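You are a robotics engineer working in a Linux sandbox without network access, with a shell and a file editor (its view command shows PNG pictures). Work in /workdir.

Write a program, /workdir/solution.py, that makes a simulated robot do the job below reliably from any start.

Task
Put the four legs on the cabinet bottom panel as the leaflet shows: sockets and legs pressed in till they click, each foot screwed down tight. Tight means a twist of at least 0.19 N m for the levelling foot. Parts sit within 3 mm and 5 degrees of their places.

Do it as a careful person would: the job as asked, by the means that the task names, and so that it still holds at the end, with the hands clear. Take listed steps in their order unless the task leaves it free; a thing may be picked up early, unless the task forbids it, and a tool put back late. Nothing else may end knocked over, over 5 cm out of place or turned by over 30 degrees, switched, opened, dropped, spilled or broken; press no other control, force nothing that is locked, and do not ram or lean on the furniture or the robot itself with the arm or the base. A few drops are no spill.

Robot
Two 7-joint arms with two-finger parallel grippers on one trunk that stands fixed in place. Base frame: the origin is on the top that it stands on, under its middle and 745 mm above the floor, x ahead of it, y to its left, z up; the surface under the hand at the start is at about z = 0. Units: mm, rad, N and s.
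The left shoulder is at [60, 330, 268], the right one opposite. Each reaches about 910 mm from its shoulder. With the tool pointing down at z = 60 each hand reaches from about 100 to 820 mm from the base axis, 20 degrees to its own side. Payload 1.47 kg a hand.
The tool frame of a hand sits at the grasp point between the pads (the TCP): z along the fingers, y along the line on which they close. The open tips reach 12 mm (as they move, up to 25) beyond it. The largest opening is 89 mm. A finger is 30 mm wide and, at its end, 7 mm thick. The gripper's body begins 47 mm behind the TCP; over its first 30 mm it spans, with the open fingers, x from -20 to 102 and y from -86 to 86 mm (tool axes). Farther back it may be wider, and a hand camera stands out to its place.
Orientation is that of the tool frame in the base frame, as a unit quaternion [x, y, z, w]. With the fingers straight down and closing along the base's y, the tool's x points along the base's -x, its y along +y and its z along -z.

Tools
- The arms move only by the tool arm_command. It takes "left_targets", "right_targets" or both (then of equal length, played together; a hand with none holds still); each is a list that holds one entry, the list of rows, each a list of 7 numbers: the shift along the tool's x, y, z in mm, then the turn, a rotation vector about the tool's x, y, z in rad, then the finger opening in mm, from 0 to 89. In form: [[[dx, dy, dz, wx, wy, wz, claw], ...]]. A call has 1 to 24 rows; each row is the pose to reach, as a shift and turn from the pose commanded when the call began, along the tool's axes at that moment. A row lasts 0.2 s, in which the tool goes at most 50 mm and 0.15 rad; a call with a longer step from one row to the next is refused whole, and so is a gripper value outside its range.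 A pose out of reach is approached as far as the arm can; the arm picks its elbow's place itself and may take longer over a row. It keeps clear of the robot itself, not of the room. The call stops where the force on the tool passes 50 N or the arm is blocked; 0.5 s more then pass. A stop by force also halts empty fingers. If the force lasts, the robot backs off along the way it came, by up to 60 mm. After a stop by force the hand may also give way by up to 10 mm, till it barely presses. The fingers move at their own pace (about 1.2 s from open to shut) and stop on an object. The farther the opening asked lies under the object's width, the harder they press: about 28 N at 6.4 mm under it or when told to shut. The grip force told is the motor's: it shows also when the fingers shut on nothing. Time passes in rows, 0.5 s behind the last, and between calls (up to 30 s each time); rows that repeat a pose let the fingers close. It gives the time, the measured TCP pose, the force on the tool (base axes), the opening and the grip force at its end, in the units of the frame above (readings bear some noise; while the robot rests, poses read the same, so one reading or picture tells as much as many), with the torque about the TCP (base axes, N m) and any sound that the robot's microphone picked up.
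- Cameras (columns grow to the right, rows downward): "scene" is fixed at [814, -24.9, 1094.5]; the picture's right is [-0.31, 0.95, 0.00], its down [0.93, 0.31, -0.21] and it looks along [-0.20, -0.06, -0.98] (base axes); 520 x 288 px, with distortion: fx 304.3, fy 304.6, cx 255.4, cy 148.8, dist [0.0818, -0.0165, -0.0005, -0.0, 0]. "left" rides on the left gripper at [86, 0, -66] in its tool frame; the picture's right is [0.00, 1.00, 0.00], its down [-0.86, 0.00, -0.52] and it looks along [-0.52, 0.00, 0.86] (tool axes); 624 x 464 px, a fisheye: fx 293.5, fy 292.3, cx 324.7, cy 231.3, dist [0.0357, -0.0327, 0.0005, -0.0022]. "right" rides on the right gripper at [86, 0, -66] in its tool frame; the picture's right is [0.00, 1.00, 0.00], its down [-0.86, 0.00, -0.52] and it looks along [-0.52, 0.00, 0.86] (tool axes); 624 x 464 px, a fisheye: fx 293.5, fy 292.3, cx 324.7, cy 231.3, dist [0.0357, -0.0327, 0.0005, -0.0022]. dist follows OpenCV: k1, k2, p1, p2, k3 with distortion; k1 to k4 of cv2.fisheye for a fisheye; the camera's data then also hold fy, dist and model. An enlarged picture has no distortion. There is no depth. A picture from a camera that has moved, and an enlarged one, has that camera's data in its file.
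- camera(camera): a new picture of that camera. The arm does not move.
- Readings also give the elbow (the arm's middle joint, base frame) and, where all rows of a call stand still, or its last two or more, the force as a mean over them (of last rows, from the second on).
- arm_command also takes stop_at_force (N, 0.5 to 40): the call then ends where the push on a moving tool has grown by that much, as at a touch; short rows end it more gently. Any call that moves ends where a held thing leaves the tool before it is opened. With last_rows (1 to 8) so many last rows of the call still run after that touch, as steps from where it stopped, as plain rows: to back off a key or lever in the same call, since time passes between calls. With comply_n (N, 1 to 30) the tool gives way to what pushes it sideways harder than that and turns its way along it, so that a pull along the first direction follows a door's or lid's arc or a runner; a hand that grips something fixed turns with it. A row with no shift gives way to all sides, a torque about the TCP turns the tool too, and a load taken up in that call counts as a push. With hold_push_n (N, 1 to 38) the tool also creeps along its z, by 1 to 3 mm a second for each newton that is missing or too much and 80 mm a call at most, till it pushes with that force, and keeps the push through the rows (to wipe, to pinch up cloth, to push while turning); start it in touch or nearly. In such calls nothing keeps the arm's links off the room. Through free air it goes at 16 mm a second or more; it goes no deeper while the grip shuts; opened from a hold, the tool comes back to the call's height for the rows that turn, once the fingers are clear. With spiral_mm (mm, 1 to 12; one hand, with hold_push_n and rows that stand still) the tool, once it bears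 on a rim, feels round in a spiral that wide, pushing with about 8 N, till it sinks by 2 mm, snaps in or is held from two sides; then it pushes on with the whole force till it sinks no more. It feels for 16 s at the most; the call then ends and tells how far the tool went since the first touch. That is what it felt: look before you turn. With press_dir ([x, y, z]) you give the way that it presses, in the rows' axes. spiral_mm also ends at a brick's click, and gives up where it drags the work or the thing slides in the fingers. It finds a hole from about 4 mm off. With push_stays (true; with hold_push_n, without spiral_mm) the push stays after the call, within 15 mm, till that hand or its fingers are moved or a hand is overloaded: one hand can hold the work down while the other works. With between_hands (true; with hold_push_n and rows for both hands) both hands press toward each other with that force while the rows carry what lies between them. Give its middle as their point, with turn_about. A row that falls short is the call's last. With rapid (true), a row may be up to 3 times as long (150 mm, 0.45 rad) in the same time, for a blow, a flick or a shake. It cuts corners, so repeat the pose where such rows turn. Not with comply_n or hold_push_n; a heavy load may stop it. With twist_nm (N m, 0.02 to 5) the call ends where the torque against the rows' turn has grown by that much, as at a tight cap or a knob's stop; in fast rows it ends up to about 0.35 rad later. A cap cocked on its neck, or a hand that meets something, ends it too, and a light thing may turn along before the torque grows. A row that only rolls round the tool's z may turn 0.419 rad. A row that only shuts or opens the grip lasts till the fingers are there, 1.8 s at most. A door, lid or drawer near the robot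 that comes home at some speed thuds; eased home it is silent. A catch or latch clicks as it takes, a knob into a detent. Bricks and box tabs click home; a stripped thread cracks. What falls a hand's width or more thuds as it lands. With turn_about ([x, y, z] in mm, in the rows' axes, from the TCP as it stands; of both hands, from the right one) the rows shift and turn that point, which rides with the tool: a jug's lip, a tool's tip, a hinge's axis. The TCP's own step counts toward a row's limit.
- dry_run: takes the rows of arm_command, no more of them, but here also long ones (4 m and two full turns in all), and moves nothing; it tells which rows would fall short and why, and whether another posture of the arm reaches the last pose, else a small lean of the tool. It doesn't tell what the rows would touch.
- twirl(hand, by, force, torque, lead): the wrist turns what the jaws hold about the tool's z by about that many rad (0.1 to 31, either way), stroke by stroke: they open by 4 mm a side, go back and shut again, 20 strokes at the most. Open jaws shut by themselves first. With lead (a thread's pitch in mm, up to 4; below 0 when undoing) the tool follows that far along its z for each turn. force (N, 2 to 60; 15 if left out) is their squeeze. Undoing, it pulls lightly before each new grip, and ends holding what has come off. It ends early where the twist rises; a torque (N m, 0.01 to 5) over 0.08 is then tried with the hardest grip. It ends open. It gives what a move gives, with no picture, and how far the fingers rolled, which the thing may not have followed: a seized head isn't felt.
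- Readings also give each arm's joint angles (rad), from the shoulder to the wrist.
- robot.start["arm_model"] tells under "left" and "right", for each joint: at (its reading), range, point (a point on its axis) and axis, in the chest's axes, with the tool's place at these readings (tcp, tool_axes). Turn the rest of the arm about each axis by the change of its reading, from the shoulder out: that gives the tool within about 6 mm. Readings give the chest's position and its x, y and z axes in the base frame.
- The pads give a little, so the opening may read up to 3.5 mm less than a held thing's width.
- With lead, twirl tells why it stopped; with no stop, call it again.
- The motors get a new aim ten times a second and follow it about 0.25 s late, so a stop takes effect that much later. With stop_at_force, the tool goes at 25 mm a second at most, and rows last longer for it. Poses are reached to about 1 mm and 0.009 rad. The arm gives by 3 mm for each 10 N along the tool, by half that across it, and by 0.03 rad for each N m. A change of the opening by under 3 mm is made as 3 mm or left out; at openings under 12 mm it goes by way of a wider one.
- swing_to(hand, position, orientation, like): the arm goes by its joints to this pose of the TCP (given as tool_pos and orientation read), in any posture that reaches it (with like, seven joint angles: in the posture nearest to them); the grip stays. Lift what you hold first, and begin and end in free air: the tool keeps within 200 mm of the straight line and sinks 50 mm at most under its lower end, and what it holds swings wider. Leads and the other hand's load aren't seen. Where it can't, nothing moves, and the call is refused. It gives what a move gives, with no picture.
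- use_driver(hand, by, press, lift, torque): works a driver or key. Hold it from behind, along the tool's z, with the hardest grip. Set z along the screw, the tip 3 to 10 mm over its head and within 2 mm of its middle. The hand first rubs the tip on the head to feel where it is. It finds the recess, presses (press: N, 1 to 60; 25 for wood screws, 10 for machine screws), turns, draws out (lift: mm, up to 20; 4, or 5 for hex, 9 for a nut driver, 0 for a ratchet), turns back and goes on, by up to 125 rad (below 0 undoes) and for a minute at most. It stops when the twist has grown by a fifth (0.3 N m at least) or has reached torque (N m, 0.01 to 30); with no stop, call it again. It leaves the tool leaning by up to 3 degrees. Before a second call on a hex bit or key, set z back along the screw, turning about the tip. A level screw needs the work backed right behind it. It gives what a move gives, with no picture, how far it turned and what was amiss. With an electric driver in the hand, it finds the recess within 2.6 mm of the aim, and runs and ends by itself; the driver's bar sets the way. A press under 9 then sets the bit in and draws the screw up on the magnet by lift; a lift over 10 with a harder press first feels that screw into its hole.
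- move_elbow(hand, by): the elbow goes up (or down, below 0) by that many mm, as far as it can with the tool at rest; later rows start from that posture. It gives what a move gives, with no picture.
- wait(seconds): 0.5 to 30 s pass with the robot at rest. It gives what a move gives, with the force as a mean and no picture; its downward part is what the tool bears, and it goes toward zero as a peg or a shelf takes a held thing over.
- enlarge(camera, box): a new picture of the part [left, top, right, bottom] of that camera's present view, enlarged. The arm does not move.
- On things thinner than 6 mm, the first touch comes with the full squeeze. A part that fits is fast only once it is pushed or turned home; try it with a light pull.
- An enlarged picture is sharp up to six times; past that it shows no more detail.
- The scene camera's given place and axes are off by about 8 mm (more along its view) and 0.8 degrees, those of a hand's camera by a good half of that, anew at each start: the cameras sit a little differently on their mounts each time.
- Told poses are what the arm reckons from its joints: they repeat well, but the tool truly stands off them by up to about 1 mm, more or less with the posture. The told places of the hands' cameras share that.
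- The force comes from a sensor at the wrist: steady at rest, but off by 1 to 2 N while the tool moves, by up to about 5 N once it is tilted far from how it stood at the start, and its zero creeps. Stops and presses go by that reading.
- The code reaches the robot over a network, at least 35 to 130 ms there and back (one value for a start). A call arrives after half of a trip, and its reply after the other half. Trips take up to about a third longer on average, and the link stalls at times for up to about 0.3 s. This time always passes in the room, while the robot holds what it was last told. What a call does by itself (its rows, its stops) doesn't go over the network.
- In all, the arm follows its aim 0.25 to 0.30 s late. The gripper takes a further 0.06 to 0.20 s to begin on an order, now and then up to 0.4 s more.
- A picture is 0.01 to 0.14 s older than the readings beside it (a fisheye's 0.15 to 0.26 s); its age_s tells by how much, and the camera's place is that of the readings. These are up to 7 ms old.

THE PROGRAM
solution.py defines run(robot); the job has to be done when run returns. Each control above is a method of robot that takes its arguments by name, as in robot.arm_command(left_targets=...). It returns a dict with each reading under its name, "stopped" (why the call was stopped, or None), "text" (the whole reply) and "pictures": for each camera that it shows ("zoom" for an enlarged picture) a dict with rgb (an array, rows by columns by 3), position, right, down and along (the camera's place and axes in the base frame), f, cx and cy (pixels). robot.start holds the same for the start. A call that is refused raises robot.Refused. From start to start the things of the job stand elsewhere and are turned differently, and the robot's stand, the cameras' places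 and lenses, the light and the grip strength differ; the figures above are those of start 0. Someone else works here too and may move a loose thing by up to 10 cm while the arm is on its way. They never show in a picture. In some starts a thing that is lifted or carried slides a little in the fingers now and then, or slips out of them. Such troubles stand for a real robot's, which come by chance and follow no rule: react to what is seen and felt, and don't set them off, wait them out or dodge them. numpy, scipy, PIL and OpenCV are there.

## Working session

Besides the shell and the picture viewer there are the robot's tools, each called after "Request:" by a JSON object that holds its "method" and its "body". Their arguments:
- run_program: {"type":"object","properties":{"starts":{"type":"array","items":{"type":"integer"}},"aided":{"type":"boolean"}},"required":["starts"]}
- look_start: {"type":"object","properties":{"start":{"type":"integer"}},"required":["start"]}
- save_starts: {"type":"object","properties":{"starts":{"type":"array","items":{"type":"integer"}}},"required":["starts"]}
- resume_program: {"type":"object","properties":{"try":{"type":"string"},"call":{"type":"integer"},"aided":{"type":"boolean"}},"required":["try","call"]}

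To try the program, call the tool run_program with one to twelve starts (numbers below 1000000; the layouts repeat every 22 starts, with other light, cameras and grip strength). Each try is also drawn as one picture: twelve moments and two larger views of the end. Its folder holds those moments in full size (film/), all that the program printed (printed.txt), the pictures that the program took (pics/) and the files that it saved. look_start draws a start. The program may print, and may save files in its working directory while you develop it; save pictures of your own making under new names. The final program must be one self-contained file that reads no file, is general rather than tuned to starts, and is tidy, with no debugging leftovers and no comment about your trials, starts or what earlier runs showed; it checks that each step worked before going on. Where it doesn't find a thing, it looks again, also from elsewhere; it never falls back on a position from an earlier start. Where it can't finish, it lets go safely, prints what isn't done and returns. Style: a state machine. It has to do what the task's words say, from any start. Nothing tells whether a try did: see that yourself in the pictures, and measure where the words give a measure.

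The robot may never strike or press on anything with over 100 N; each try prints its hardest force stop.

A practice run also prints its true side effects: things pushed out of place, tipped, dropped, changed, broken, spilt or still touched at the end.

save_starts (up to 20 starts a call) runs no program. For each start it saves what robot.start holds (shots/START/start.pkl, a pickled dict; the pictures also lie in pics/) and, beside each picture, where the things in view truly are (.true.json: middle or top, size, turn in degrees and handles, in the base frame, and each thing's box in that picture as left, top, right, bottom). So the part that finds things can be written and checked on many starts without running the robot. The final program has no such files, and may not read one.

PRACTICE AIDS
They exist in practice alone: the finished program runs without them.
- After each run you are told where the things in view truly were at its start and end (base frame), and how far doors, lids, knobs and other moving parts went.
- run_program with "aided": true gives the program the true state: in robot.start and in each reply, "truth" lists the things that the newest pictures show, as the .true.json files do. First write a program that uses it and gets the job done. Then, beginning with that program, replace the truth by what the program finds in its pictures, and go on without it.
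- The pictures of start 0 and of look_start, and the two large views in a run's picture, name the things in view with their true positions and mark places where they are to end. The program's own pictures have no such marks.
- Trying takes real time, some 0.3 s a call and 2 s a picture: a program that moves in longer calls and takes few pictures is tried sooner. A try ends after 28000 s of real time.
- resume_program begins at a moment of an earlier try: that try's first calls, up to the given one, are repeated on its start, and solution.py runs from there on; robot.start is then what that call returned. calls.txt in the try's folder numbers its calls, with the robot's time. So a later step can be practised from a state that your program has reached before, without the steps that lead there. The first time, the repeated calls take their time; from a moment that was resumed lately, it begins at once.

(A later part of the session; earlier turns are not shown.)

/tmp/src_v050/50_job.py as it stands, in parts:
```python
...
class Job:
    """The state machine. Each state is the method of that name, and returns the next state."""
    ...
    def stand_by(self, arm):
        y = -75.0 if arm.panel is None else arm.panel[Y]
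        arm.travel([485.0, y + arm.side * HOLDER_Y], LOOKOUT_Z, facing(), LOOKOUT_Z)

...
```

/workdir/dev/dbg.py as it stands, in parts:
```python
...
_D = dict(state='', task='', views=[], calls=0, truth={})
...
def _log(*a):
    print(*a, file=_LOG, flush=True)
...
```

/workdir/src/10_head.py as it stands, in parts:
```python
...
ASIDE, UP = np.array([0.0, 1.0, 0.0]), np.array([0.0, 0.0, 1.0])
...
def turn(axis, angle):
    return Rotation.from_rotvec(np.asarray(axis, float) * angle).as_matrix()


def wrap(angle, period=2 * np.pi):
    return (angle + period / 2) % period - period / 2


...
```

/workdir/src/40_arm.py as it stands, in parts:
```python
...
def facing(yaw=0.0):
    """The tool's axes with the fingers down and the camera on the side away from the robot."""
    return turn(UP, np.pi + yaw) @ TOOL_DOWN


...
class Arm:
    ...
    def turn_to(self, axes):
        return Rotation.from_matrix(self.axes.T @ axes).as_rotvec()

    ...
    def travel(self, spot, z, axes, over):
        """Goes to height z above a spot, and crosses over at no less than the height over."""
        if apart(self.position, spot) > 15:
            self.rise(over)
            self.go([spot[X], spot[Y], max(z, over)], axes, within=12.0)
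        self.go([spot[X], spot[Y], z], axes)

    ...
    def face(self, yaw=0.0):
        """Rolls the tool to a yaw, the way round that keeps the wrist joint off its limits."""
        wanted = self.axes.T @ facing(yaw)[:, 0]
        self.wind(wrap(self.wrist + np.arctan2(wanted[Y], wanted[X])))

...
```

```bash
cd /workdir; cat src/50_job.py; cat dev/build.sh dev/dbg.py; cat /tmp/x.py
```

```text
# ---------------------------------------------------------------- the job

@dataclass(frozen=True, eq=False)
class Kind:
    name: str
    shape: Shape
    length: float
    width: float        # between the fingers
    slot_x: float       # where its two slots lie along a holder
    stored_top: float   # the height of its top in a holder
    fitted_top: float   # and on the panel
    grip_rise: float    # of the TCP over its top
    seat: Shape         # what takes it
    seat_top: float
    aim_z: float        # of the TCP, so that the camera sees the seat past it
    free: tuple = (X, Y)   # what a picture tells of its pose


SOCKETS = Kind("socket", SOCKET, 39.0, 42.8, 95.0, 50.0, 46.0, 3.0, HOLE_PAIR, PANEL_TOP, 130.0, (X, Y, YAW))
LEGS = Kind("leg", LEG, 105.0, 34.7, -95.0, 111.0, 131.0, -11.0, SOCKET, 46.0, 240.0)
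FEET = Kind("foot", FOOT, 42.5, 55.3, 0.0, 48.5, 150.25, 0.5, LEG, 131.0, 215.0)

OPEN = 76.0
LOOKOUT_Z, CLEAR_Z = 300.0, 200.0
HOLDER_Y = 350.0                   # from the panel's middle
THREAD, THREAD_PITCH = 9.0, 3.0
TIGHT = 0.25                       # N m
SWEEP = 2.35                       # of the wrist joint either way


@dataclass
class Task:
    kind: Kind
    arm: Arm
    end: int   # of the panel: 1 is the far one, -1 the near one
    placed: bool = False   # it was let go in its seat
    fast: bool = False     # it clicked, or it is tight
    done: bool = False

    def __str__(self):
        return f"the {'far' if self.end > 0 else 'near'} {self.arm.name} {self.kind.name}"

    def spot(self, z):
        return spot_on(self.arm.panel, self.end * CORNER_X, self.arm.side * CORNER_Y, z)


@dataclass
class Hold:
    """Where a part's top lies in the tool's frame, its axes there, and how far off the camera sees it."""
    offset: np.ndarray
    axes: np.ndarray
    bias: np.ndarray

    @classmethod
    def of(cls, arm, pose, seen):
        return cls(arm.axes.T @ (pose[:3] - arm.position), arm.axes.T @ axes_of(pose),
                   arm.axes.T @ (seen[:3] - pose[:3]))

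    def pose(self, arm):
        angles = Rotation.from_matrix(arm.axes @ self.axes).as_euler("ZYX")
        return np.r_[arm.position + arm.axes @ self.offset, angles]

    def follow(self, arm, view, kind):
        """Takes the hold anew from a picture, and tells whether the part has slid in the fingers."""
        before = self.pose(arm) + np.r_[arm.axes @ self.bias, 0, 0, 0]
        match = refit_held(view, kind.shape, before, kind.free)
        if match.share < 0.5:
            return False
        self.offset = arm.axes.T @ (match.pose[:3] - arm.position) - self.bias
        self.axes = arm.axes.T @ axes_of(match.pose)
        return apart(match.pose, before) > 0.7 or np.abs(match.pose - before)[YAW:].max() > 0.02

    def tool_for(self, pose):
        axes = axes_of(pose) @ self.axes.T
        return pose[:3] - axes @ self.offset, axes


class State(Enum):
    CALIBRATE = auto()
    PLAN = auto()
    FIND = auto()
    GRIP = auto()
    AIM = auto()
    ALIGN = auto()
    PRESS_SOCKET = auto()
    PRESS_LEG = auto()
    SET_FOOT = auto()
    SCREW = auto()
    TIGHTEN = auto()
    VERIFY = auto()
    RECOVER = auto()
    GIVE_UP = auto()
    PARK = auto()
    END = auto()


FITTING = {SOCKETS: State.PRESS_SOCKET, LEGS: State.PRESS_LEG, FEET: State.SET_FOOT}


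class Job:
    """The state machine. Each state is the method of that name, and returns the next state."""

    def __init__(self, robot):
        self.robot = robot
        self.arms = [Arm(robot, name) for name in ("left", "right")]
        self.tasks = [Task(kind, arm, end) for kind in (SOCKETS, LEGS, FEET) for arm in self.arms for end in (1, -1)]
        self.task = self.tasks[0]
        self.part = self.seat = self.hold = None
        self.knob_centred = self.knob_axis = self.knob_down = None
        self.visits = Counter()

    @property
    def arm(self):
        return self.task.arm

    @property
    def kind(self):
        return self.task.kind

    def run(self):
        state = State.CALIBRATE
        while state is not State.END:
            self.visits[str(self.task), state] += 1
            if self.visits[str(self.task), state] > 8 and state is not State.PARK:
                state = State.GIVE_UP
            try:
                state = getattr(self, state.name.lower())()
            except Setback as setback:
                print(f"At {self.task}: {setback}")
                state = State.END if state in (State.PARK, State.GIVE_UP) else State.RECOVER

    # -------- finding the boards

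    def seek(self, arm, shape, half, top, ys):
        for y in ys:
            arm.travel([485.0, y], LOOKOUT_Z, facing(), LOOKOUT_Z)
            for match in find_boards(arm.look(), shape, half, top):
                if match.share > 0.68 and abs(match.pose[Y] - y) < 200:
                    return match.pose
        raise Setback("a board isn't to be seen")

    def seek_panel(self, arm):
        y = -75.0 if arm.panel is None else arm.panel[Y]
        arm.panel = self.seek(arm, PANEL, PANEL_HALF, PANEL_TOP, y + arm.side * np.array([60.0, 150.0, -40.0]))

    def seek_holder(self, arm):
        ys = arm.panel[Y] + arm.side * (HOLDER_Y + np.array([0.0, 90.0, -90.0]))
        arm.holder = self.seek(arm, HOLDER, HOLDER_HALF, HOLDER_TOP, ys)

    def stand_by(self, arm):
        y = -75.0 if arm.panel is None else arm.panel[Y]
        arm.travel([485.0, y + arm.side * HOLDER_Y], LOOKOUT_Z, facing(), LOOKOUT_Z)

    def calibrate(self):
        for arm in self.arms:
            arm.face()
            self.stand_by(arm)
        for arm in self.arms:
            if arm.mount.any():
                continue
            self.seek_panel(arm)
            views = []
            for z in (200.0, 130.0):
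                arm.travel(spot_on(arm.panel, 0.0, arm.side * (300 - z), z), z, facing(), CLEAR_Z)
                views.append(arm.look())
            arm.travel(spot_on(arm.panel, 0.0, arm.side * CORNER_Y, 0.0), 260.0, facing(), 260.0)
            for wrist in SWEEP * np.array([-1, -1 / 3, 1 / 3, 1]):
                arm.wind(wrist)
                arm.stand()
                views.append(arm.look())
            arm.face()
            result = calibrate(views, arm.panel)
            if result is None:
                return State.CALIBRATE
            arm.mount, arm.panel = result
            self.stand_by(arm)
        return State.PLAN

    def plan(self):
        waiting = [task for task in self.tasks if not task.done]
        if not waiting:
            return State.PARK
        if waiting[0].arm is not self.arm:
            self.stand_by(self.arm)
        self.task = waiting[0]
        return State.FIND

    # -------- fetching a part

    def find(self):
        arm, kind = self.arm, self.kind
        arm.claw = OPEN
        if arm.holder is None:
            self.seek_holder(arm)
        for slot_y in np.array([-1, 1]) * arm.side * self.task.end * SLOT_Y:
            guess = spot_on(arm.holder, kind.slot_x, slot_y, kind.stored_top)
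            arm.travel(guess, kind.stored_top + 75, facing(guess[YAW]), CLEAR_Z)
            match = locate(arm.look(), kind.shape, guess, 7, kind.free)
            if match.share > 0.55:
                self.part = match.pose
                return State.GRIP
        arm.holder = None
        return State.FIND

    def grip(self):
        arm, kind, part = self.arm, self.kind, self.part
        arm.claw = OPEN
        arm.go(part[:3] + (FINGER_REACH + 10) * UP, facing(part[YAW]), within=1.0)
        if arm.lower(part[Z] + kind.grip_rise, 6):
            raise Setback("the fingers met something")
        arm.go(part[:3] + kind.grip_rise * UP, within=0.7)
        match = locate(arm.look(), kind.shape, part, 5, (*kind.free, Z))
        if match.share < 0.45 or apart(match.pose, part) > 4:
            raise Setback("it has gone")
        arm.set_claw(0.0)
        if not self.holding:
            raise Setback("the grip failed")
        self.hold = Hold.of(arm, part, match.pose)
        if self.task.placed:
            return FITTING[kind]
        arm.rise(arm.position[Z] + 30, step=10)
        return State.AIM

    def aim(self):
        arm, kind = self.arm, self.kind
        guess = self.task.spot(kind.seat_top)
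        arm.travel(guess, kind.aim_z, facing(guess[YAW]), max(kind.aim_z, 170.0))
        view = arm.look()
        self.hold.follow(arm, view, kind)
        match = locate(view, kind.seat, guess, 7, kind.free)
        if match.share < (0.7 if kind is SOCKETS else 0.45):
            self.seek_panel(arm)
            return State.AIM
        self.seat = match.pose
        arm.panel[:2] += (match.pose - guess)[:2]
        return State.ALIGN

    def align(self):
        arm, kind = self.arm, self.kind
        arm.go(*self.hold.tool_for(self.seat + np.r_[(kind.length + 7) * UP, 0, 0, 0]), within=0.5)
        view = arm.look()
        if kind is not SOCKETS and not self.over_socket(view):
            return State.AIM
        return State.ALIGN if self.hold.follow(arm, view, kind) else FITTING[kind]

    def over_socket(self, view):
        """Whether the socket under a held leg or foot still stands where it stood."""
        socket = pose_at(*self.seat[:2], SOCKETS.fitted_top, self.arm.panel[YAW])
        match = locate(view, FLANGE, socket, 3)
        return match.share > 0.8 and apart(match.pose, socket) < 4

    # -------- fitting it

    @property
    def holding(self):
        return self.arm.claw < self.kind.width and abs(self.arm.gap - self.kind.width) < 3

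    def over_home(self):
        """How far the held part's top stands above where it is to end."""
        return self.hold.pose(self.arm)[Z] - self.kind.fitted_top

    def let_go(self):
        self.arm.set_claw(self.kind.width + 20)
        self.hold = None
        self.task.placed = True

    def enter(self, rim):
        """Lowers the held part into its seat, and feels round for it if it stays on the rim."""
        arm = self.arm
        arm.last_sound = None
        if self.task.placed:
            return
        if not arm.lower(arm.position[Z] - self.over_home() - 2, 4, step=2):
            raise Setback("nothing takes it")
        if self.over_home() > rim:
            arm.push(8, rows=5, comply_n=1.5)
        if self.over_home() > rim:
            arm.push(22, spiral_mm=3)
        if self.over_home() > rim:
            raise Setback("it doesn't go in")

    def press_socket(self):
        self.enter(rim=9.0)
        for force in (16, 28, 37):
            if not self.arm.clicked:
                self.arm.push(force, comply_n=1.5)
        self.task.fast = self.arm.clicked
        self.let_go()
        return State.VERIFY

    def press_leg(self):
        self.enter(rim=10.0)
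        if not self.arm.clicked:
            self.arm.push(23, rows=10)
        if not self.arm.clicked:
            self.arm.push(32, comply_n=1.5)
        self.task.fast = self.arm.clicked
        self.let_go()
        return State.VERIFY

    def set_foot(self):
        """Lets the foot go with its stud in the leg, short of the thread, where the grip could lever the leg out."""
        arm = self.arm
        for _ in range(3):
            arm.lower(arm.position[Z] - self.over_home() + THREAD + 4, 2.5, step=1.5)
            if self.over_home() < THREAD + 10.5:
                break
        else:
            raise Setback("its stud doesn't go in")
        view = arm.look()
        if not self.over_socket(view):
            raise Setback("nothing takes it")
        self.knob_centred = view.in_tool(fit([view], FOOT, self.hold.pose(arm), (X, Y, Z)).pose[:3])[Y]
        self.knob_axis = self.seat[:2] - self.hold.offset[Y] * arm.axes[:2, Y]
        self.knob_down = None
        self.let_go()
        arm.rise(self.kind.fitted_top + THREAD + FINGER_REACH + 16)
        return State.SCREW

    def touch_knob(self, highest, lowest):
        """Sets the finger tips on the knob from above, and tells the force that was read in free air."""
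        arm = self.arm
        arm.go([*self.knob_axis, highest + 4.5], within=0.8)
        in_air = arm.force[Z]
        if not arm.lower(lowest - 3, 1.5, step=1):
            raise Setback("the knob isn't there")
        return in_air

    def screw(self):
        """Runs the foot down with the finger tips on its top: a grip from the sides could lever the leg out."""
        arm = self.arm
        lowest = self.knob_down or self.kind.fitted_top + THREAD + FINGER_REACH
        highest = lowest + 10
        arm.claw = 38.0
        for _ in range(14):
            arm.wind(-SWEEP)
            in_air = self.touch_knob(highest, lowest)
            self.knob_down = self.knob_down or min(arm.position[Z], lowest + 2) - THREAD
            needed = (arm.position[Z] - self.knob_down) / THREAD_PITCH * 2 * np.pi / 0.75 + 0.3
            arm.roll(np.clip(needed, 0.8, 2 * SWEEP), hold_push_n=max(2.6 + in_air, 1.0))
            highest = lowest = arm.position[Z]
            arm.rise(highest + 7, step=4)
            if needed < 2 * SWEEP:
                return State.TIGHTEN
        raise Setback("it doesn't go down")

    def straddle_knob(self):
        """Brings the open fingers down beside the knob, both equally far from it."""
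        arm = self.arm
        knob = pose_at(*self.seat[:2], self.kind.fitted_top)
        arm.claw = 68.0
        arm.face(self.seat[YAW])
        arm.go([*self.knob_axis, knob[Z] + FINGER_REACH + 6], facing(self.seat[YAW]), within=1.0)
        if arm.lower(knob[Z] - 1, 3):
            raise Setback("the fingers met something")
        arm.stand()
        for _ in range(10):
            view = arm.look()
            match = locate(view, FOOT, knob, 3, (X, Y, Z))
            if match.share < 0.5:
                raise Setback("the knob isn't there")
            miss = arm.axes.T @ (match.pose[:3] - arm.position)
            miss[Y:] = view.in_tool(match.pose[:3])[Y] - self.knob_centred, 0.0
            if abs(miss[Y]) < 0.2 and abs(miss[X]) < 1.5:
                return
            arm.nudge(miss * [0.6, 0.8, 0.0])

    def tighten(self):
        arm = self.arm
        self.straddle_knob()
        slack, unseated = arm.twist, arm.popped
        for opening in (60.0, 57.0, 0.0):
            arm.set_claw(opening)
        if unseated:
            arm.push(23, comply_n=1.5)
        for _ in range(16):
            if arm.popped or arm.twist - slack > TIGHT:
                break
            arm.roll(0.05)
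        self.task.fast = arm.twist - slack > TIGHT
        slipped = arm.popped
        self.let_go()
        arm.rise(self.kind.fitted_top + FINGER_REACH + 8, step=25)
        if slipped or arm.popped:
            return State.TIGHTEN
        return State.VERIFY if self.task.fast else State.SCREW

    def verify(self):
        arm, kind = self.arm, self.kind
        arm.rise(kind.fitted_top + 60, step=25)
        arm.face(self.seat[YAW])
        arm.travel(self.seat, kind.fitted_top + 75, facing(self.seat[YAW]), 0.0)
        home = pose_at(*self.seat[:2], kind.fitted_top, self.seat[YAW])
        match = locate(arm.look(), kind.shape, home, 4, (*kind.free, Z), rises=(0.0, 4.0, 8.0))
        if match.share < 0.5:
            raise Setback("it isn't in its place")
        if self.task.fast and not arm.popped and np.linalg.norm(match.pose[:3] - home[:3]) < 6:
            self.task.done = True
            return State.PLAN
        self.part = match.pose
        return State.SCREW if kind is FEET else State.GRIP

    # -------- when things go wrong, and the end

    def recover(self):
        arm = self.arm
        carried = self.hold is not None and not self.task.placed
        if carried and self.holding:
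            arm.rise(self.kind.aim_z, step=20)
            return State.AIM
        lost = carried
        self.hold = None
        arm.set_claw(OPEN)
        arm.rise(CLEAR_Z, step=20)
        return State.GIVE_UP if lost else State.VERIFY if self.task.placed else State.FIND

    def give_up(self):
        print("Not done:", ", ".join(str(task) for task in self.tasks if not task.done))
        self.arm.look()
        self.arm.set_claw(OPEN)
        self.arm.rise(LOOKOUT_Z)
        self.arm.face()
        self.arm.look()
        return State.PARK

    def park(self):
        for arm in self.arms:
            self.stand_by(arm)
        return State.END


def run(robot):
    Job(robot).run()
#!/bin/bash
cd /workdir
if [ "$1" = final ]; then cat src/*.py > solution.py; else cat src/*.py dev/dbg.py $1 > solution.py; fi
python3 -c "import ast;ast.parse(open('solution.py').read())" && python3 -m pyflakes solution.py 2>/dev/null | head


# ================= development logging (not part of the final program)
import pickle as _pickle
np.set_printoptions(precision=2, suppress=True, linewidth=250)
_D = dict(state='', task='', views=[], calls=0, truth={})
_LOG = open('log.txt', 'w')
def _log(*a):
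    print(*a, file=_LOG, flush=True)
def _tell(truth):
    out = []
    for t in truth or []:
        if 'centre' in t: out.append((t['name'], t['centre'], t.get('yaw'), t.get('tilt')))
    return out
class _Robot:
    def __init__(s, r): s.r = r; s.start = r.start; s.Refused = r.Refused
    def __getattr__(s, n):
        f = getattr(s.r, n)
        def call(**k):
            r = f(**k); _D['calls'] += 1; _D['reply'] = r
            if n == 'arm_command':
                h = 'left' if 'left_targets' in k else 'right'; rows = k[h + '_targets'][0]
                o = {a: b for a, b in k.items() if 'targets' not in a}
                R = Rotation.from_quat(r[h + '_orientation']).as_matrix()
                _log(f"  #{_D['calls']} {r['time_s']} {h[0]} n{len(rows)} {np.array(rows[-1])} {o or ''} -> {r[h+'_tool_pos']} tilt{np.round(R[:2,2]*1000).astype(int)} F{r[h+'_force']} T{r[h+'_wrist_torque']} g{r[h+'_finger_gap']} j7 {r[h+'_joint angles'][6]:.2f} e[{r[h+'_joint angles'][0]:.2f} {r[h+'_joint angles'][1]:.2f} {r[h+'_joint angles'][2]:.2f}]",
                     (r['stopped'] or '')[:110], 'HEARD ' + str(r['heard']) if r.get('heard') else '')
            elif r.get('heard'): _log('  HEARD', n, r['heard'])
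            if r.get('heard') and r['heard'] != 'snap': print('heard', r['heard'], _D['state'], _D['task'], '#', _D['calls'])
            return r
        return call
_look = Arm.look
def _lk(self):
    v = _look(self); r = _D['reply']; p = r['pictures'][self.name]
    import cv2 as _c
    n = len(_D['views'])
    job = _D['job']
    meta = dict(n=n, call=_D['calls'], state=_D['state'], task=_D['task'], arm=self.name, mount=self.mount.copy(), gap=self.gap, position=self.position, axes=self.axes,
                pic={k: p[k] for k in p if k != 'rgb'}, truth=_tell(r.get('truth')), hold=None if job.hold is None else (job.hold.offset.copy(), job.hold.axes.copy()),
                part=job.part, seat=job.seat, panel=None if self.panel is None else self.panel.copy(), holder=self.holder)
    _D['views'].append(meta)
    _pickle.dump(_D['views'], open('views.pkl', 'wb'))
    near = [t for t in meta['truth'] if np.hypot(t[1][0] - self.position[0], t[1][1] - self.position[1]) < 45]
    _log(f"  #{_D['calls']} look {n} {self.name}", near or '')
    return v
Arm.look = _lk
_locate = locate
_refit = refit_held
def refit_held(view, shape, pose, free):
    m = _refit(view, shape, pose, free)
    d = m.pose - pose
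    _log('     held moved', d[:3], np.degrees(d[3:]), 'share %.2f' % m.share)
    if np.abs(d[:3]).max() > 2.2 or np.abs(d[3:]).max() > .025 or m.share < .55: print('held moved', _D['task'], '#', _D['calls'], d[:3], np.degrees(d[3:]), round(m.share, 2))
    return m
def locate(view, shape, pose, span, free=(X, Y), rises=(0.0,)):
    m = _locate(view, shape, pose, span, free, rises)
    if _D['state'] == 'tighten': _log('     off centre', round(view.in_tool(m.pose[:3])[Y] - _D['job'].knob_centred, 2))
    name = [k for k, v in globals().items() if v is shape]
    _log('     locate', name[:1], m.pose[:3], np.degrees(m.pose[3:]), 'moved', (m.pose - pose)[:3], 'share %.2f' % m.share)
    return m
_fb = find_boards
def find_boards(*a):
    ms = _fb(*a); _log('     boards', [(m.pose[:4], round(m.share, 2)) for m in ms]); return ms
_cal = calibrate
def calibrate(*a):
    r = _cal(*a); _log('     calibrate', r and (r[0][:3], r[0][3:] * 1000, r[1])); return r
def _wrap_state(name):
    f = getattr(Job, name)
    def g(self):
        _D.update(state=name, task=str(self.task), job=self); _log(name.upper(), self.task)
        try: return f(self)
        except Setback as e:
            _log('SETBACK', e); print('  in', name, '#', _D['calls']); raise
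    setattr(Job, name, g)
for _s in State:
    if _s is not State.END: _wrap_state(_s.name.lower())
_run = run
def run(robot):
    _run(_Robot(robot)); print('calls', _D['calls'], 'looks', len(_D['views']))

def run(robot):
    robot=_Robot(robot); job=Job(robot); _D['job']=job
    rng=np.random.default_rng(int(abs(robot.start['left_tool_pos'][0])*10))
    job.calibrate()
    for task in job.tasks:
        if task.arm is not job.arm: job.stand_by(job.arm)
        job.task=task; arm=task.arm; kind=task.kind
        try:
            if job.find() is not State.GRIP: continue
            job.grip()
            goal=task.spot(0)[:3]; z=max(kind.aim_z,170.); arm.rise(z); goal[Z]=z
            shift=arm.axes.T@(goal-arm.position); n=int(np.ceil(np.linalg.norm(shift)/40)); k=rng.integers(0,n)
            rows=[[*map(float,shift*min(1,(i+1)/n)),0.,0.,0.,0. if i<k else kind.width+8] for i in range(n+2)]
            r=robot.arm_command(**{arm.name+'_targets':[rows]}); arm.note(r); arm.claw=89.
            _D['state']='stray'
            job.hold=None
            arm.travel(spot_on(arm.panel,0,arm.side*240,0),300.,facing(),300.); arm.look()
            print(task,k,n,[t for t in _tell(_D['reply'].get('truth')) if kind.name in t[0].split()[-1] and np.sign(t[1][1]-arm.panel[Y])==arm.side])
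        except Setback as e:
            print(task,e); arm.set_claw(89.); arm.rise(250)
    for arm in job.arms:
        for dy in (100,240,380):
            arm.travel(spot_on(arm.panel,0,arm.side*dy,0),300.,facing(),300.); arm.look()
        job.stand_by(arm)
```

```bash
cd /workdir; ls runs | tail -15; grep -h "held moved" runs/0[4-5]*/printed.txt | awk '{print}' | sort | uniq | head -60; cat /tmp/s1.py; cat dev/lg.sh dev/short.sh dev/py.sh
```

```text
049_start39
050_start46
050_start47
050_start48
050_start49
050_start50
050_start51
050_start52
050_start53
050_start54
050_start55
051_start56
051_start57
051_start58
051_start59
held moved the far left leg # 161 [ 1.58  0.55 -3.35] [0. 0. 0.] 0.72
held moved the far right leg # 211 [ 0.73 -0.52 -3.69] [0. 0. 0.] 0.68
held moved the near left socket # 87 [ 0.42 -0.31  0.49] [-6.65  0.    0.  ] 0.79
held moved the near left socket # 89 [-0.61  0.16  0.29] [6.93 0.   0.  ] 0.84
held moved the near left socket # 97 [ 1.06 -0.23  0.79] [-8.35  3.14  0.  ] 0.87
held moved the near right socket # 138 [-0.43 -0.8   0.34] [-7.47  0.    0.  ] 0.8
LOOSE=dict(socket=LOOSE_SOCKET,leg=LOOSE_LEG,foot=LOOSE_FOOT); LEN=dict(socket=39.,leg=105.,foot=42.5)
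def centre(pose,length): return pose[:3]-axes_of(pose)[:,Z]*length/2
def tilt(pose): return np.degrees(tilt_of(axes_of(pose)[:,Z]))
rng=np.random.default_rng(0); ims=[]
for r in ('051_start57','051_start58','051_start59'):
    M=[m for m in views(r) if m['state']=='stray'][-6:]
    for side in (M[:3],M[3:]):
        V=[view_of(m) for m in side]
        for t in side[1]['truth']:
            k=t[0].split()[-1]
            if k in LOOSE and t[1][2]>0 and abs(t[1][1]-side[1]['position'][1])<235 and t[1][0]>280:
                t0=time.time()
                ms=find_loose(V,LOOSE[k],6 if k=='socket' else 1,[np.array(t[1][:2])+rng.uniform(-15,15,2)],22,[])
                b=ms[0]
                e=centre(b.pose,LEN[k])-t[1]
                ok=np.linalg.norm(e)<4 and abs(tilt(b.pose)-t[3])<6
                o=[m for m in ms if abs(tilt(m.pose)-tilt(b.pose))>20]
                print(r[-2:],k,t[1],t[3],'->',e,round(tilt(b.pose)),'share %.2f ev %.0f'%(b.share,b.evidence),'other %.0f'%o[0].evidence if o else '','%.1f s'%(time.time()-t0),'' if ok else 'BAD')
                if not ok: ims+= [crop(v,LOOSE[k],b.pose,240) for v in V]
if ims: sheet(ims[:36],6)
#!/bin/bash
# lg.sh run from to
sed -n "/#$2 /,/#$3 /p" /workdir/runs/$1/log.txt | sed -E "s/stopped in row/STOP/; s/ \((left|right) hand\): the force on the tool changed.*//; s/ e\[.*\]//; s/ +/ /g; s/0\. /0 /g; s/'stop_at_force'/saf/; s/'hold_push_n'/push/" | cut -c1-${4:-230}
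#!/bin/bash
sed -E "s/ e\[[^]]*\]//; s/ +/ /g; s/0\. /0 /g; s/stopped in row/STOP/; s/ \((left|right) hand\): the force on the tool changed.*(HEARD.*)/ \2/; s/ \((left|right) hand\): the force on the tool changed.*//; s/'stop_at_force'/saf/; s/'hold_push_n'/push/; s/\('leg socket'[^)]*\), //; s/cabinet //; s/levelling //" | cut -c1-${1:-200}
#!/bin/bash
# py.sh script : runs with vt preloaded
cd /workdir; (echo "import sys; sys.path.insert(0,'/workdir/dev')"; echo "from vt import *"; cat ${1:--}) > /tmp/_s.py; python3 /tmp/_s.py "${@:2}"
```

```bash
cd /workdir; cat > /tmp/x2.py <<'EOF'

def run(robot):
    job=Job(robot); _D['job']=job
    for arm in job.arms:
        arm.face(); job.stand_by(arm)
    arm=job.arms[0]
    first=0
    for arm in job.arms:
      for spot in ([485,-100,70],[400,arm.side*200-75,45],[600,arm.side*350-75,45]):
        arm.travel(spot,HOVER_Z,facing(),300.)
        print(arm.name,spot)
        for lean in (-0.8,-0.4,0.4,0.8,1.0):
            line=''
            for yaw in np.radians(np.arange(-165,181,30)):
                tool=facing(yaw)@turn(ASIDE,lean)
                wanted = arm.axes.T @ facing(yaw)[:, 0]
                roll=wrap(arm.wrist + np.arctan2(wanted[Y], wanted[X]))-arm.wrist
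                rows=[[0,0,0,0,0,roll/2,76],[0,0,0,0,0,roll,76],[0,0,0,*arm.turn_to(tool),76],[*(arm.axes.T@(np.array(spot)-arm.position)),*arm.turn_to(tool),76]]
                rows=[[float(v) for v in r] for r in rows]
                try:
                    r=robot.dry_run(**{arm.name+'_targets':[rows]})
                except robot.Refused as e:
                    print('refused',e); continue
                _log(arm.name,spot,lean,round(np.degrees(yaw)),{k:v for k,v in r.items() if k!='pictures'})
                if first<2: print({k:v for k,v in r.items() if k!='pictures'}); first+=1
      job.stand_by(arm)
EOF
dev/build.sh /tmp/x2.py
```

```text
(no output)
```

Request:
{"method": "run_program", "body": {"starts": [0], "aided": true}}

```text
start 0: the program ran to its end; ended at 57 s after 385 calls; force stops 0; side effects: none; picture: runs/052_start0/film.png
truly, at the start (base frame, mm): leg socket middle [590.0, -476.0, 31.0], turned 93.0 degrees; cabinet leg middle [400.0, -486.0, 59.0], turned 93.0 degrees; levelling foot middle [495.0, -481.0, 27.0], turned 93.0 degrees; leg socket middle [585.0, -384.0, 31.0], turned 93.0 degrees; cabinet leg middle [395.0, -394.0, 59.0], turned 93.0 degrees; levelling foot middle [490.0, -389.0, 27.0], turned 93.0 degrees; leg socket middle [580.0, 229.0, 31.0], turned 90.0 degrees; cabinet leg middle [390.0, 229.0, 59.0], turned 90.0 degrees; levelling foot middle [485.0, 229.0, 27.0], turned 90.0 degrees; leg socket middle [580.0, 321.0, 31.0], turned 90.0 degrees; cabinet leg middle [390.0, 321.0, 59.0], turned 90.0 degrees; levelling foot middle [485.0, 321.0, 27.0], turned 90.0 degrees; leg holder middle [485.0, 275.0, 11.0], turned 90.0 degrees; cabinet bottom panel middle [485.0, -75.0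, 9.0], turned 90.0 degrees; cabinet base leaflet middle [182.0, -45.0, 133.0], turned 93.0 degrees; leg holder middle [492.0, -435.0, 11.0], turned 93.0 degrees
truly, at the end (base frame, mm): leg socket middle [590.0, -476.0, 31.0], turned 93.0 degrees; cabinet leg middle [400.0, -486.0, 59.0], turned 93.0 degrees; levelling foot middle [495.0, -481.0, 27.0], turned 93.0 degrees; leg socket middle [585.0, -384.0, 31.0], turned 93.0 degrees; cabinet leg middle [395.0, -394.0, 59.0], turned 93.0 degrees; levelling foot middle [490.0, -389.0, 27.0], turned 93.0 degrees; leg socket middle [580.0, 229.0, 31.0], turned 90.0 degrees; cabinet leg middle [390.0, 229.0, 59.0], turned 90.0 degrees; levelling foot middle [485.0, 229.0, 27.0], turned 90.0 degrees; leg socket middle [580.0, 321.0, 31.0], turned 90.0 degrees; cabinet leg middle [390.0, 321.0, 59.0], turned 90.0 degrees; levelling foot middle [485.0, 321.0, 27.0], turned 90.0 degrees; leg holder middle [492.0, -435.0, 11.0], turned 93.0 degrees; leg holder middle [485.0, 275.0, 11.0], turned 90.0 degrees
180.0, 270.0, 22.0], 'yaw': 90.0, 'tilt': 0, 'foot_top_z': [0.0, 22.0]}]}
{'stopped': None, 'text': 'every row is in reach', 'every row is in reach': '', 'truth': [{'name': 'leg socket', 'centre': [590.0, -476.0, 31.0], 'size': [58.0, 52.0, 39.0], 'yaw': 93.0, 'tilt': 0, 'foot_top_z': [11.0, 50.0]}, {'name': 'cabinet leg', 'centre': [400.0, -486.0, 59.0], 'size': [41.0, 41.0, 105.0], 'yaw': 93.0, 'tilt': 0, 'foot_top_z': [6.0, 111.0]}, {'name': 'levelling foot', 'centre': [495.0, -481.0, 27.0], 'size': [56.0, 56.0, 42.0], 'yaw': 93.0, 'tilt': 0, 'foot_top_z': [6.0, 49.0]}, {'name': 'leg socket', 'centre': [585.0, -384.0, 31.0], 'size': [58.0, 52.0, 39.0], 'yaw': 93.0, 'tilt': 0, 'foot_top_z': [11.0, 50.0]}, {'name':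 'cabinet leg', 'centre': [395.0, -394.0, 59.0], 'size': [41.0, 41.0, 105.0], 'yaw': 93.0, 'tilt': 0, 'foot_top_z': [6.0, 111.0]}, {'name': 'levelling foot', 'centre': [490.0, -389.0, 27.0], 'size': [56.0, 56.0, 42.0], 'yaw': 93.0, 'tilt': 0, 'foot_top_z': [6.0, 49.0]}, {'name': 'leg socket', 'centre': [580.0, 229.0, 31.0], 'size': [58.0, 52.0, 39.0], 'yaw': 90.0, 'tilt': 0, 'foot_top_z': [11.0, 50.0]}, {'name': 'cabinet leg', 'centre': [390.0, 229.0, 59.0], 'size': [41.0, 41.0, 105.0], 'yaw': 90.0, 'tilt': 0, 'foot_top_z': [6.0, 111.0]}, {'name': 'levelling foot', 'centre': [485.0, 229.0, 27.0], 'size': [56.0, 56.0, 42.0], 'yaw': 90.0, 'tilt': 0, 'foot_top_z': [6.0, 49.0]}, {'name': 'leg socket', 'centre': [580.0, 321.0, 31.0], 'size': [58.0, 52.0, 39.0], 'yaw': 90.0, 'tilt': 0, 'foot_top_z': [11.0, 50.0]}, {'name': 'cabinet leg', 'centre': [390.0, 321.0, 59.0], 'size': [41.0, 41.0, 105.0], 'yaw': 90.0, 'tilt': 0, 'foot_top_z': [6.0, 111.0]}, {'name': 'levelling foot', 'centre': [485.0, 321.0, 27.0], 'size': [56.0, 56.0, 42.0], 'yaw': 90.0, 'tilt': 0, 'foot_top_z': [6.0, 49.0]}, {'name': 'cabinet bottom panel', 'centre': [485.0, -75.0, 9.0], 'size': [460.0, 264.0, 18.0], 'yaw': 90.0, 'tilt': 0, 'foot_top_z': [0.0, 18.0]}, {'name': 'leg holder', 'centre': [492.0, -435.0, 11.0], 'size': [180.0, 270.0, 22.0], 'yaw': 93.0, 'tilt': 0, 'foot_top_z': [0.0, 22.0]}, {'name': 'cabinet base leaflet', 'centre': [182.0, -45.0, 133.0], 'size': [420.0, 193.0, 265.0], 'yaw': 93.0, 'tilt': 0, 'foot_top_z': [0.0, 265.0]}, {'name': 'leg holder', 'centre': [485.0, 275.0, 11.0], 'size': [180.0, 270.0, 22.0], 'yaw': 90.0, 'tilt': 0, 'foot_top_z': [0.0, 22.0]}]}
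left [400, 125, 45]
left [600, 275, 45]
right [485, -100, 70]
right [400, -275, 45]
right [600, -425, 45]
```

```bash
cd /workdir; grep "'text'" runs/052_start0/log.txt | sed "s/, 'truth'.*//" > /tmp/dr.txt; grep -v "every row" /tmp/dr.txt | head -3 | cut -c1-700; python3 - <<'EOF'
import re,collections
T=collections.OrderedDict()
for l in open('/tmp/dr.txt'):
    m=re.match(r"(\w+) (\[.*?\]) (\S+) (\S+) ",l)
    rows=''.join(sorted(set(re.findall(r"row (\d)",l.split("'text': ")[1][:600]))))
    T.setdefault((m[1],m[2],m[3]),[]).append('ok' if 'every row is in reach' in l else rows or '?')
print(' '*32,' '.join('%4d'%y for y in range(-165,181,30)))
for k,v in T.items(): print('%-32s'%' '.join(k),' '.join('%4s'%x for x in v))
EOF
```

```text
left [485, -100, 70] -0.8 -105 {'stopped': None, 'text': 'left hand would fall short: row 3, 4 (row 3: the arm is stretched; short by 1.0 mm and 0.244 rad; another posture of the arm reaches the last pose)', 'left hand would fall short': 'row 3, 4 (row 3: the arm is stretched; short by 1.0 mm and 0.244 rad; another posture of the arm reaches the last pose)'
left [485, -100, 70] -0.8 -75 {'stopped': None, 'text': 'left hand would fall short: row 3, 4 (row 3: the arm is stretched; short by 1.0 mm and 0.506 rad; no clear posture reaches the last pose from here; it does with the tool turned by [-0.297, -0.349, -0.262] rad about the base axes)', 'left hand would fall short': 'row 3, 4 (row 3: the arm is stretched; short by 1.0 mm and 0.506 rad; no clear posture reaches the last pose from here; it does with the tool turned by [-0.297, -0.349, -0.262] rad about the base axes)'
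left [485, -100, 70] -0.8 -45 {'stopped': None, 'text': 'left hand would fall short: row 3, 4 (row 3: the arm is stretched; short by 0.0 mm and 0.524 rad; no clear posture reaches the last pose from here; it does with the tool turned by [-0.367, -0.367, 0.0] rad about the base axes)', 'left hand would fall short': 'row 3, 4 (row 3: the arm is stretched; short by 0.0 mm and 0.524 rad; no clear posture reaches the last pose from here; it does with the tool turned by [-0.367, -0.367, 0.0] rad about the base axes)'
                                 -165 -135 -105  -75  -45  -15   15   45   75  105  135  165
left [485, -100, 70] -0.8          ok   ok    3    3    3    3    3   ok   ok   ok   ok   ok
left [485, -100, 70] -0.4          ok   ok   ok    3    3    3   ok   ok   ok   ok   ok   ok
left [485, -100, 70] 0.4           ok   ok   ok   ok   ok   ok   ok   ok   ok    3    3    3
left [485, -100, 70] 0.8            3   ok   ok   ok   ok   ok   ok   ok    3    3    3    3
left [485, -100, 70] 1.0            3   ok   ok   ok   ok   ok   ok   ok    3    3    3    3
left [400, 125, 45] -0.8           ok   ok   ok   ok   ok   ok   ok   ok   ok   ok   ok   ok
left [400, 125, 45] -0.4           ok   ok   ok   ok   ok   ok   ok   ok   ok   ok   ok   ok
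left [400, 125, 45] 0.4            ok   ok   ok   ok   ok   ok   ok   ok   ok   ok   ok   ok
left [400, 125, 45] 0.8            ok   ok   ok   ok   ok   ok   ok   ok   ok   ok   ok   ok
left [400, 125, 45] 1.0            ok   ok   ok   ok   ok   ok   ok   ok   ok   ok   ok   ok
left [600, 275, 45] -0.8           ok   ok   ok   ok    3    3    3   ok   ok   ok   ok   ok
left [600, 275, 45] -0.4           ok   ok   ok   ok   ok   ok   ok   ok   ok   ok   ok   ok
left [600, 275, 45] 0.4            ok   ok   ok   ok   ok   ok   ok   ok   ok   ok   ok   ok
left [600, 275, 45] 0.8             3   ok   ok   ok   ok   ok   ok   ok   ok   ok    3    3
left [600, 275, 45] 1.0             3    3   ok   ok   ok   ok   ok   ok   ok   ok    3    3
right [485, -100, 70] -0.8         ok   ok   ok   ok   ok   ok   ok   ok   ok   ok   ok   ok
right [485, -100, 70] -0.4         ok   ok   ok   ok   ok   ok   ok   ok   ok   ok   ok   ok
right [485, -100, 70] 0.4          ok   ok   ok   ok   ok   ok   ok   ok   ok   ok   ok   ok
right [485, -100, 70] 0.8          ok   ok   ok   ok   ok   ok   ok   ok   ok   ok   ok   ok
right [485, -100, 70] 1.0           3    3   ok   ok   ok   ok   ok   ok   ok   ok   ok   ok
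right [400, -275, 45] -0.8         ok   ok   ok   ok   ok   ok   ok   ok   ok   ok   ok   ok
right [400, -275, 45] -0.4         ok   ok   ok   ok   ok   ok   ok   ok   ok   ok   ok   ok
right [400, -275, 45] 0.4           4   ok   ok   ok   ok   ok   ok   ok   ok   ok   ok   ok
right [400, -275, 45] 0.8          ok   ok   ok   ok   ok   ok   ok   ok   ok   ok   ok   ok
right [400, -275, 45] 1.0          ok   ok   ok   ok   ok   ok   ok   ok   ok   ok   ok   ok
right [600, -425, 45] -0.8         ok   ok   ok   ok    3    3    3   ok   ok   ok   ok   ok
right [600, -425, 45] -0.4         ok   ok   ok   ok   ok   ok   ok   ok   ok   ok   ok   ok
right [600, -425, 45] 0.4          ok   ok   ok   ok   ok   ok   ok   ok   ok   ok   ok   ok
right [600, -425, 45] 0.8           3   ok   ok   ok   ok   ok   ok   ok   ok   ok    3    3
right [600, -425, 45] 1.0           3   ok   ok   ok   ok   ok   ok   ok   ok   ok    3    3
```

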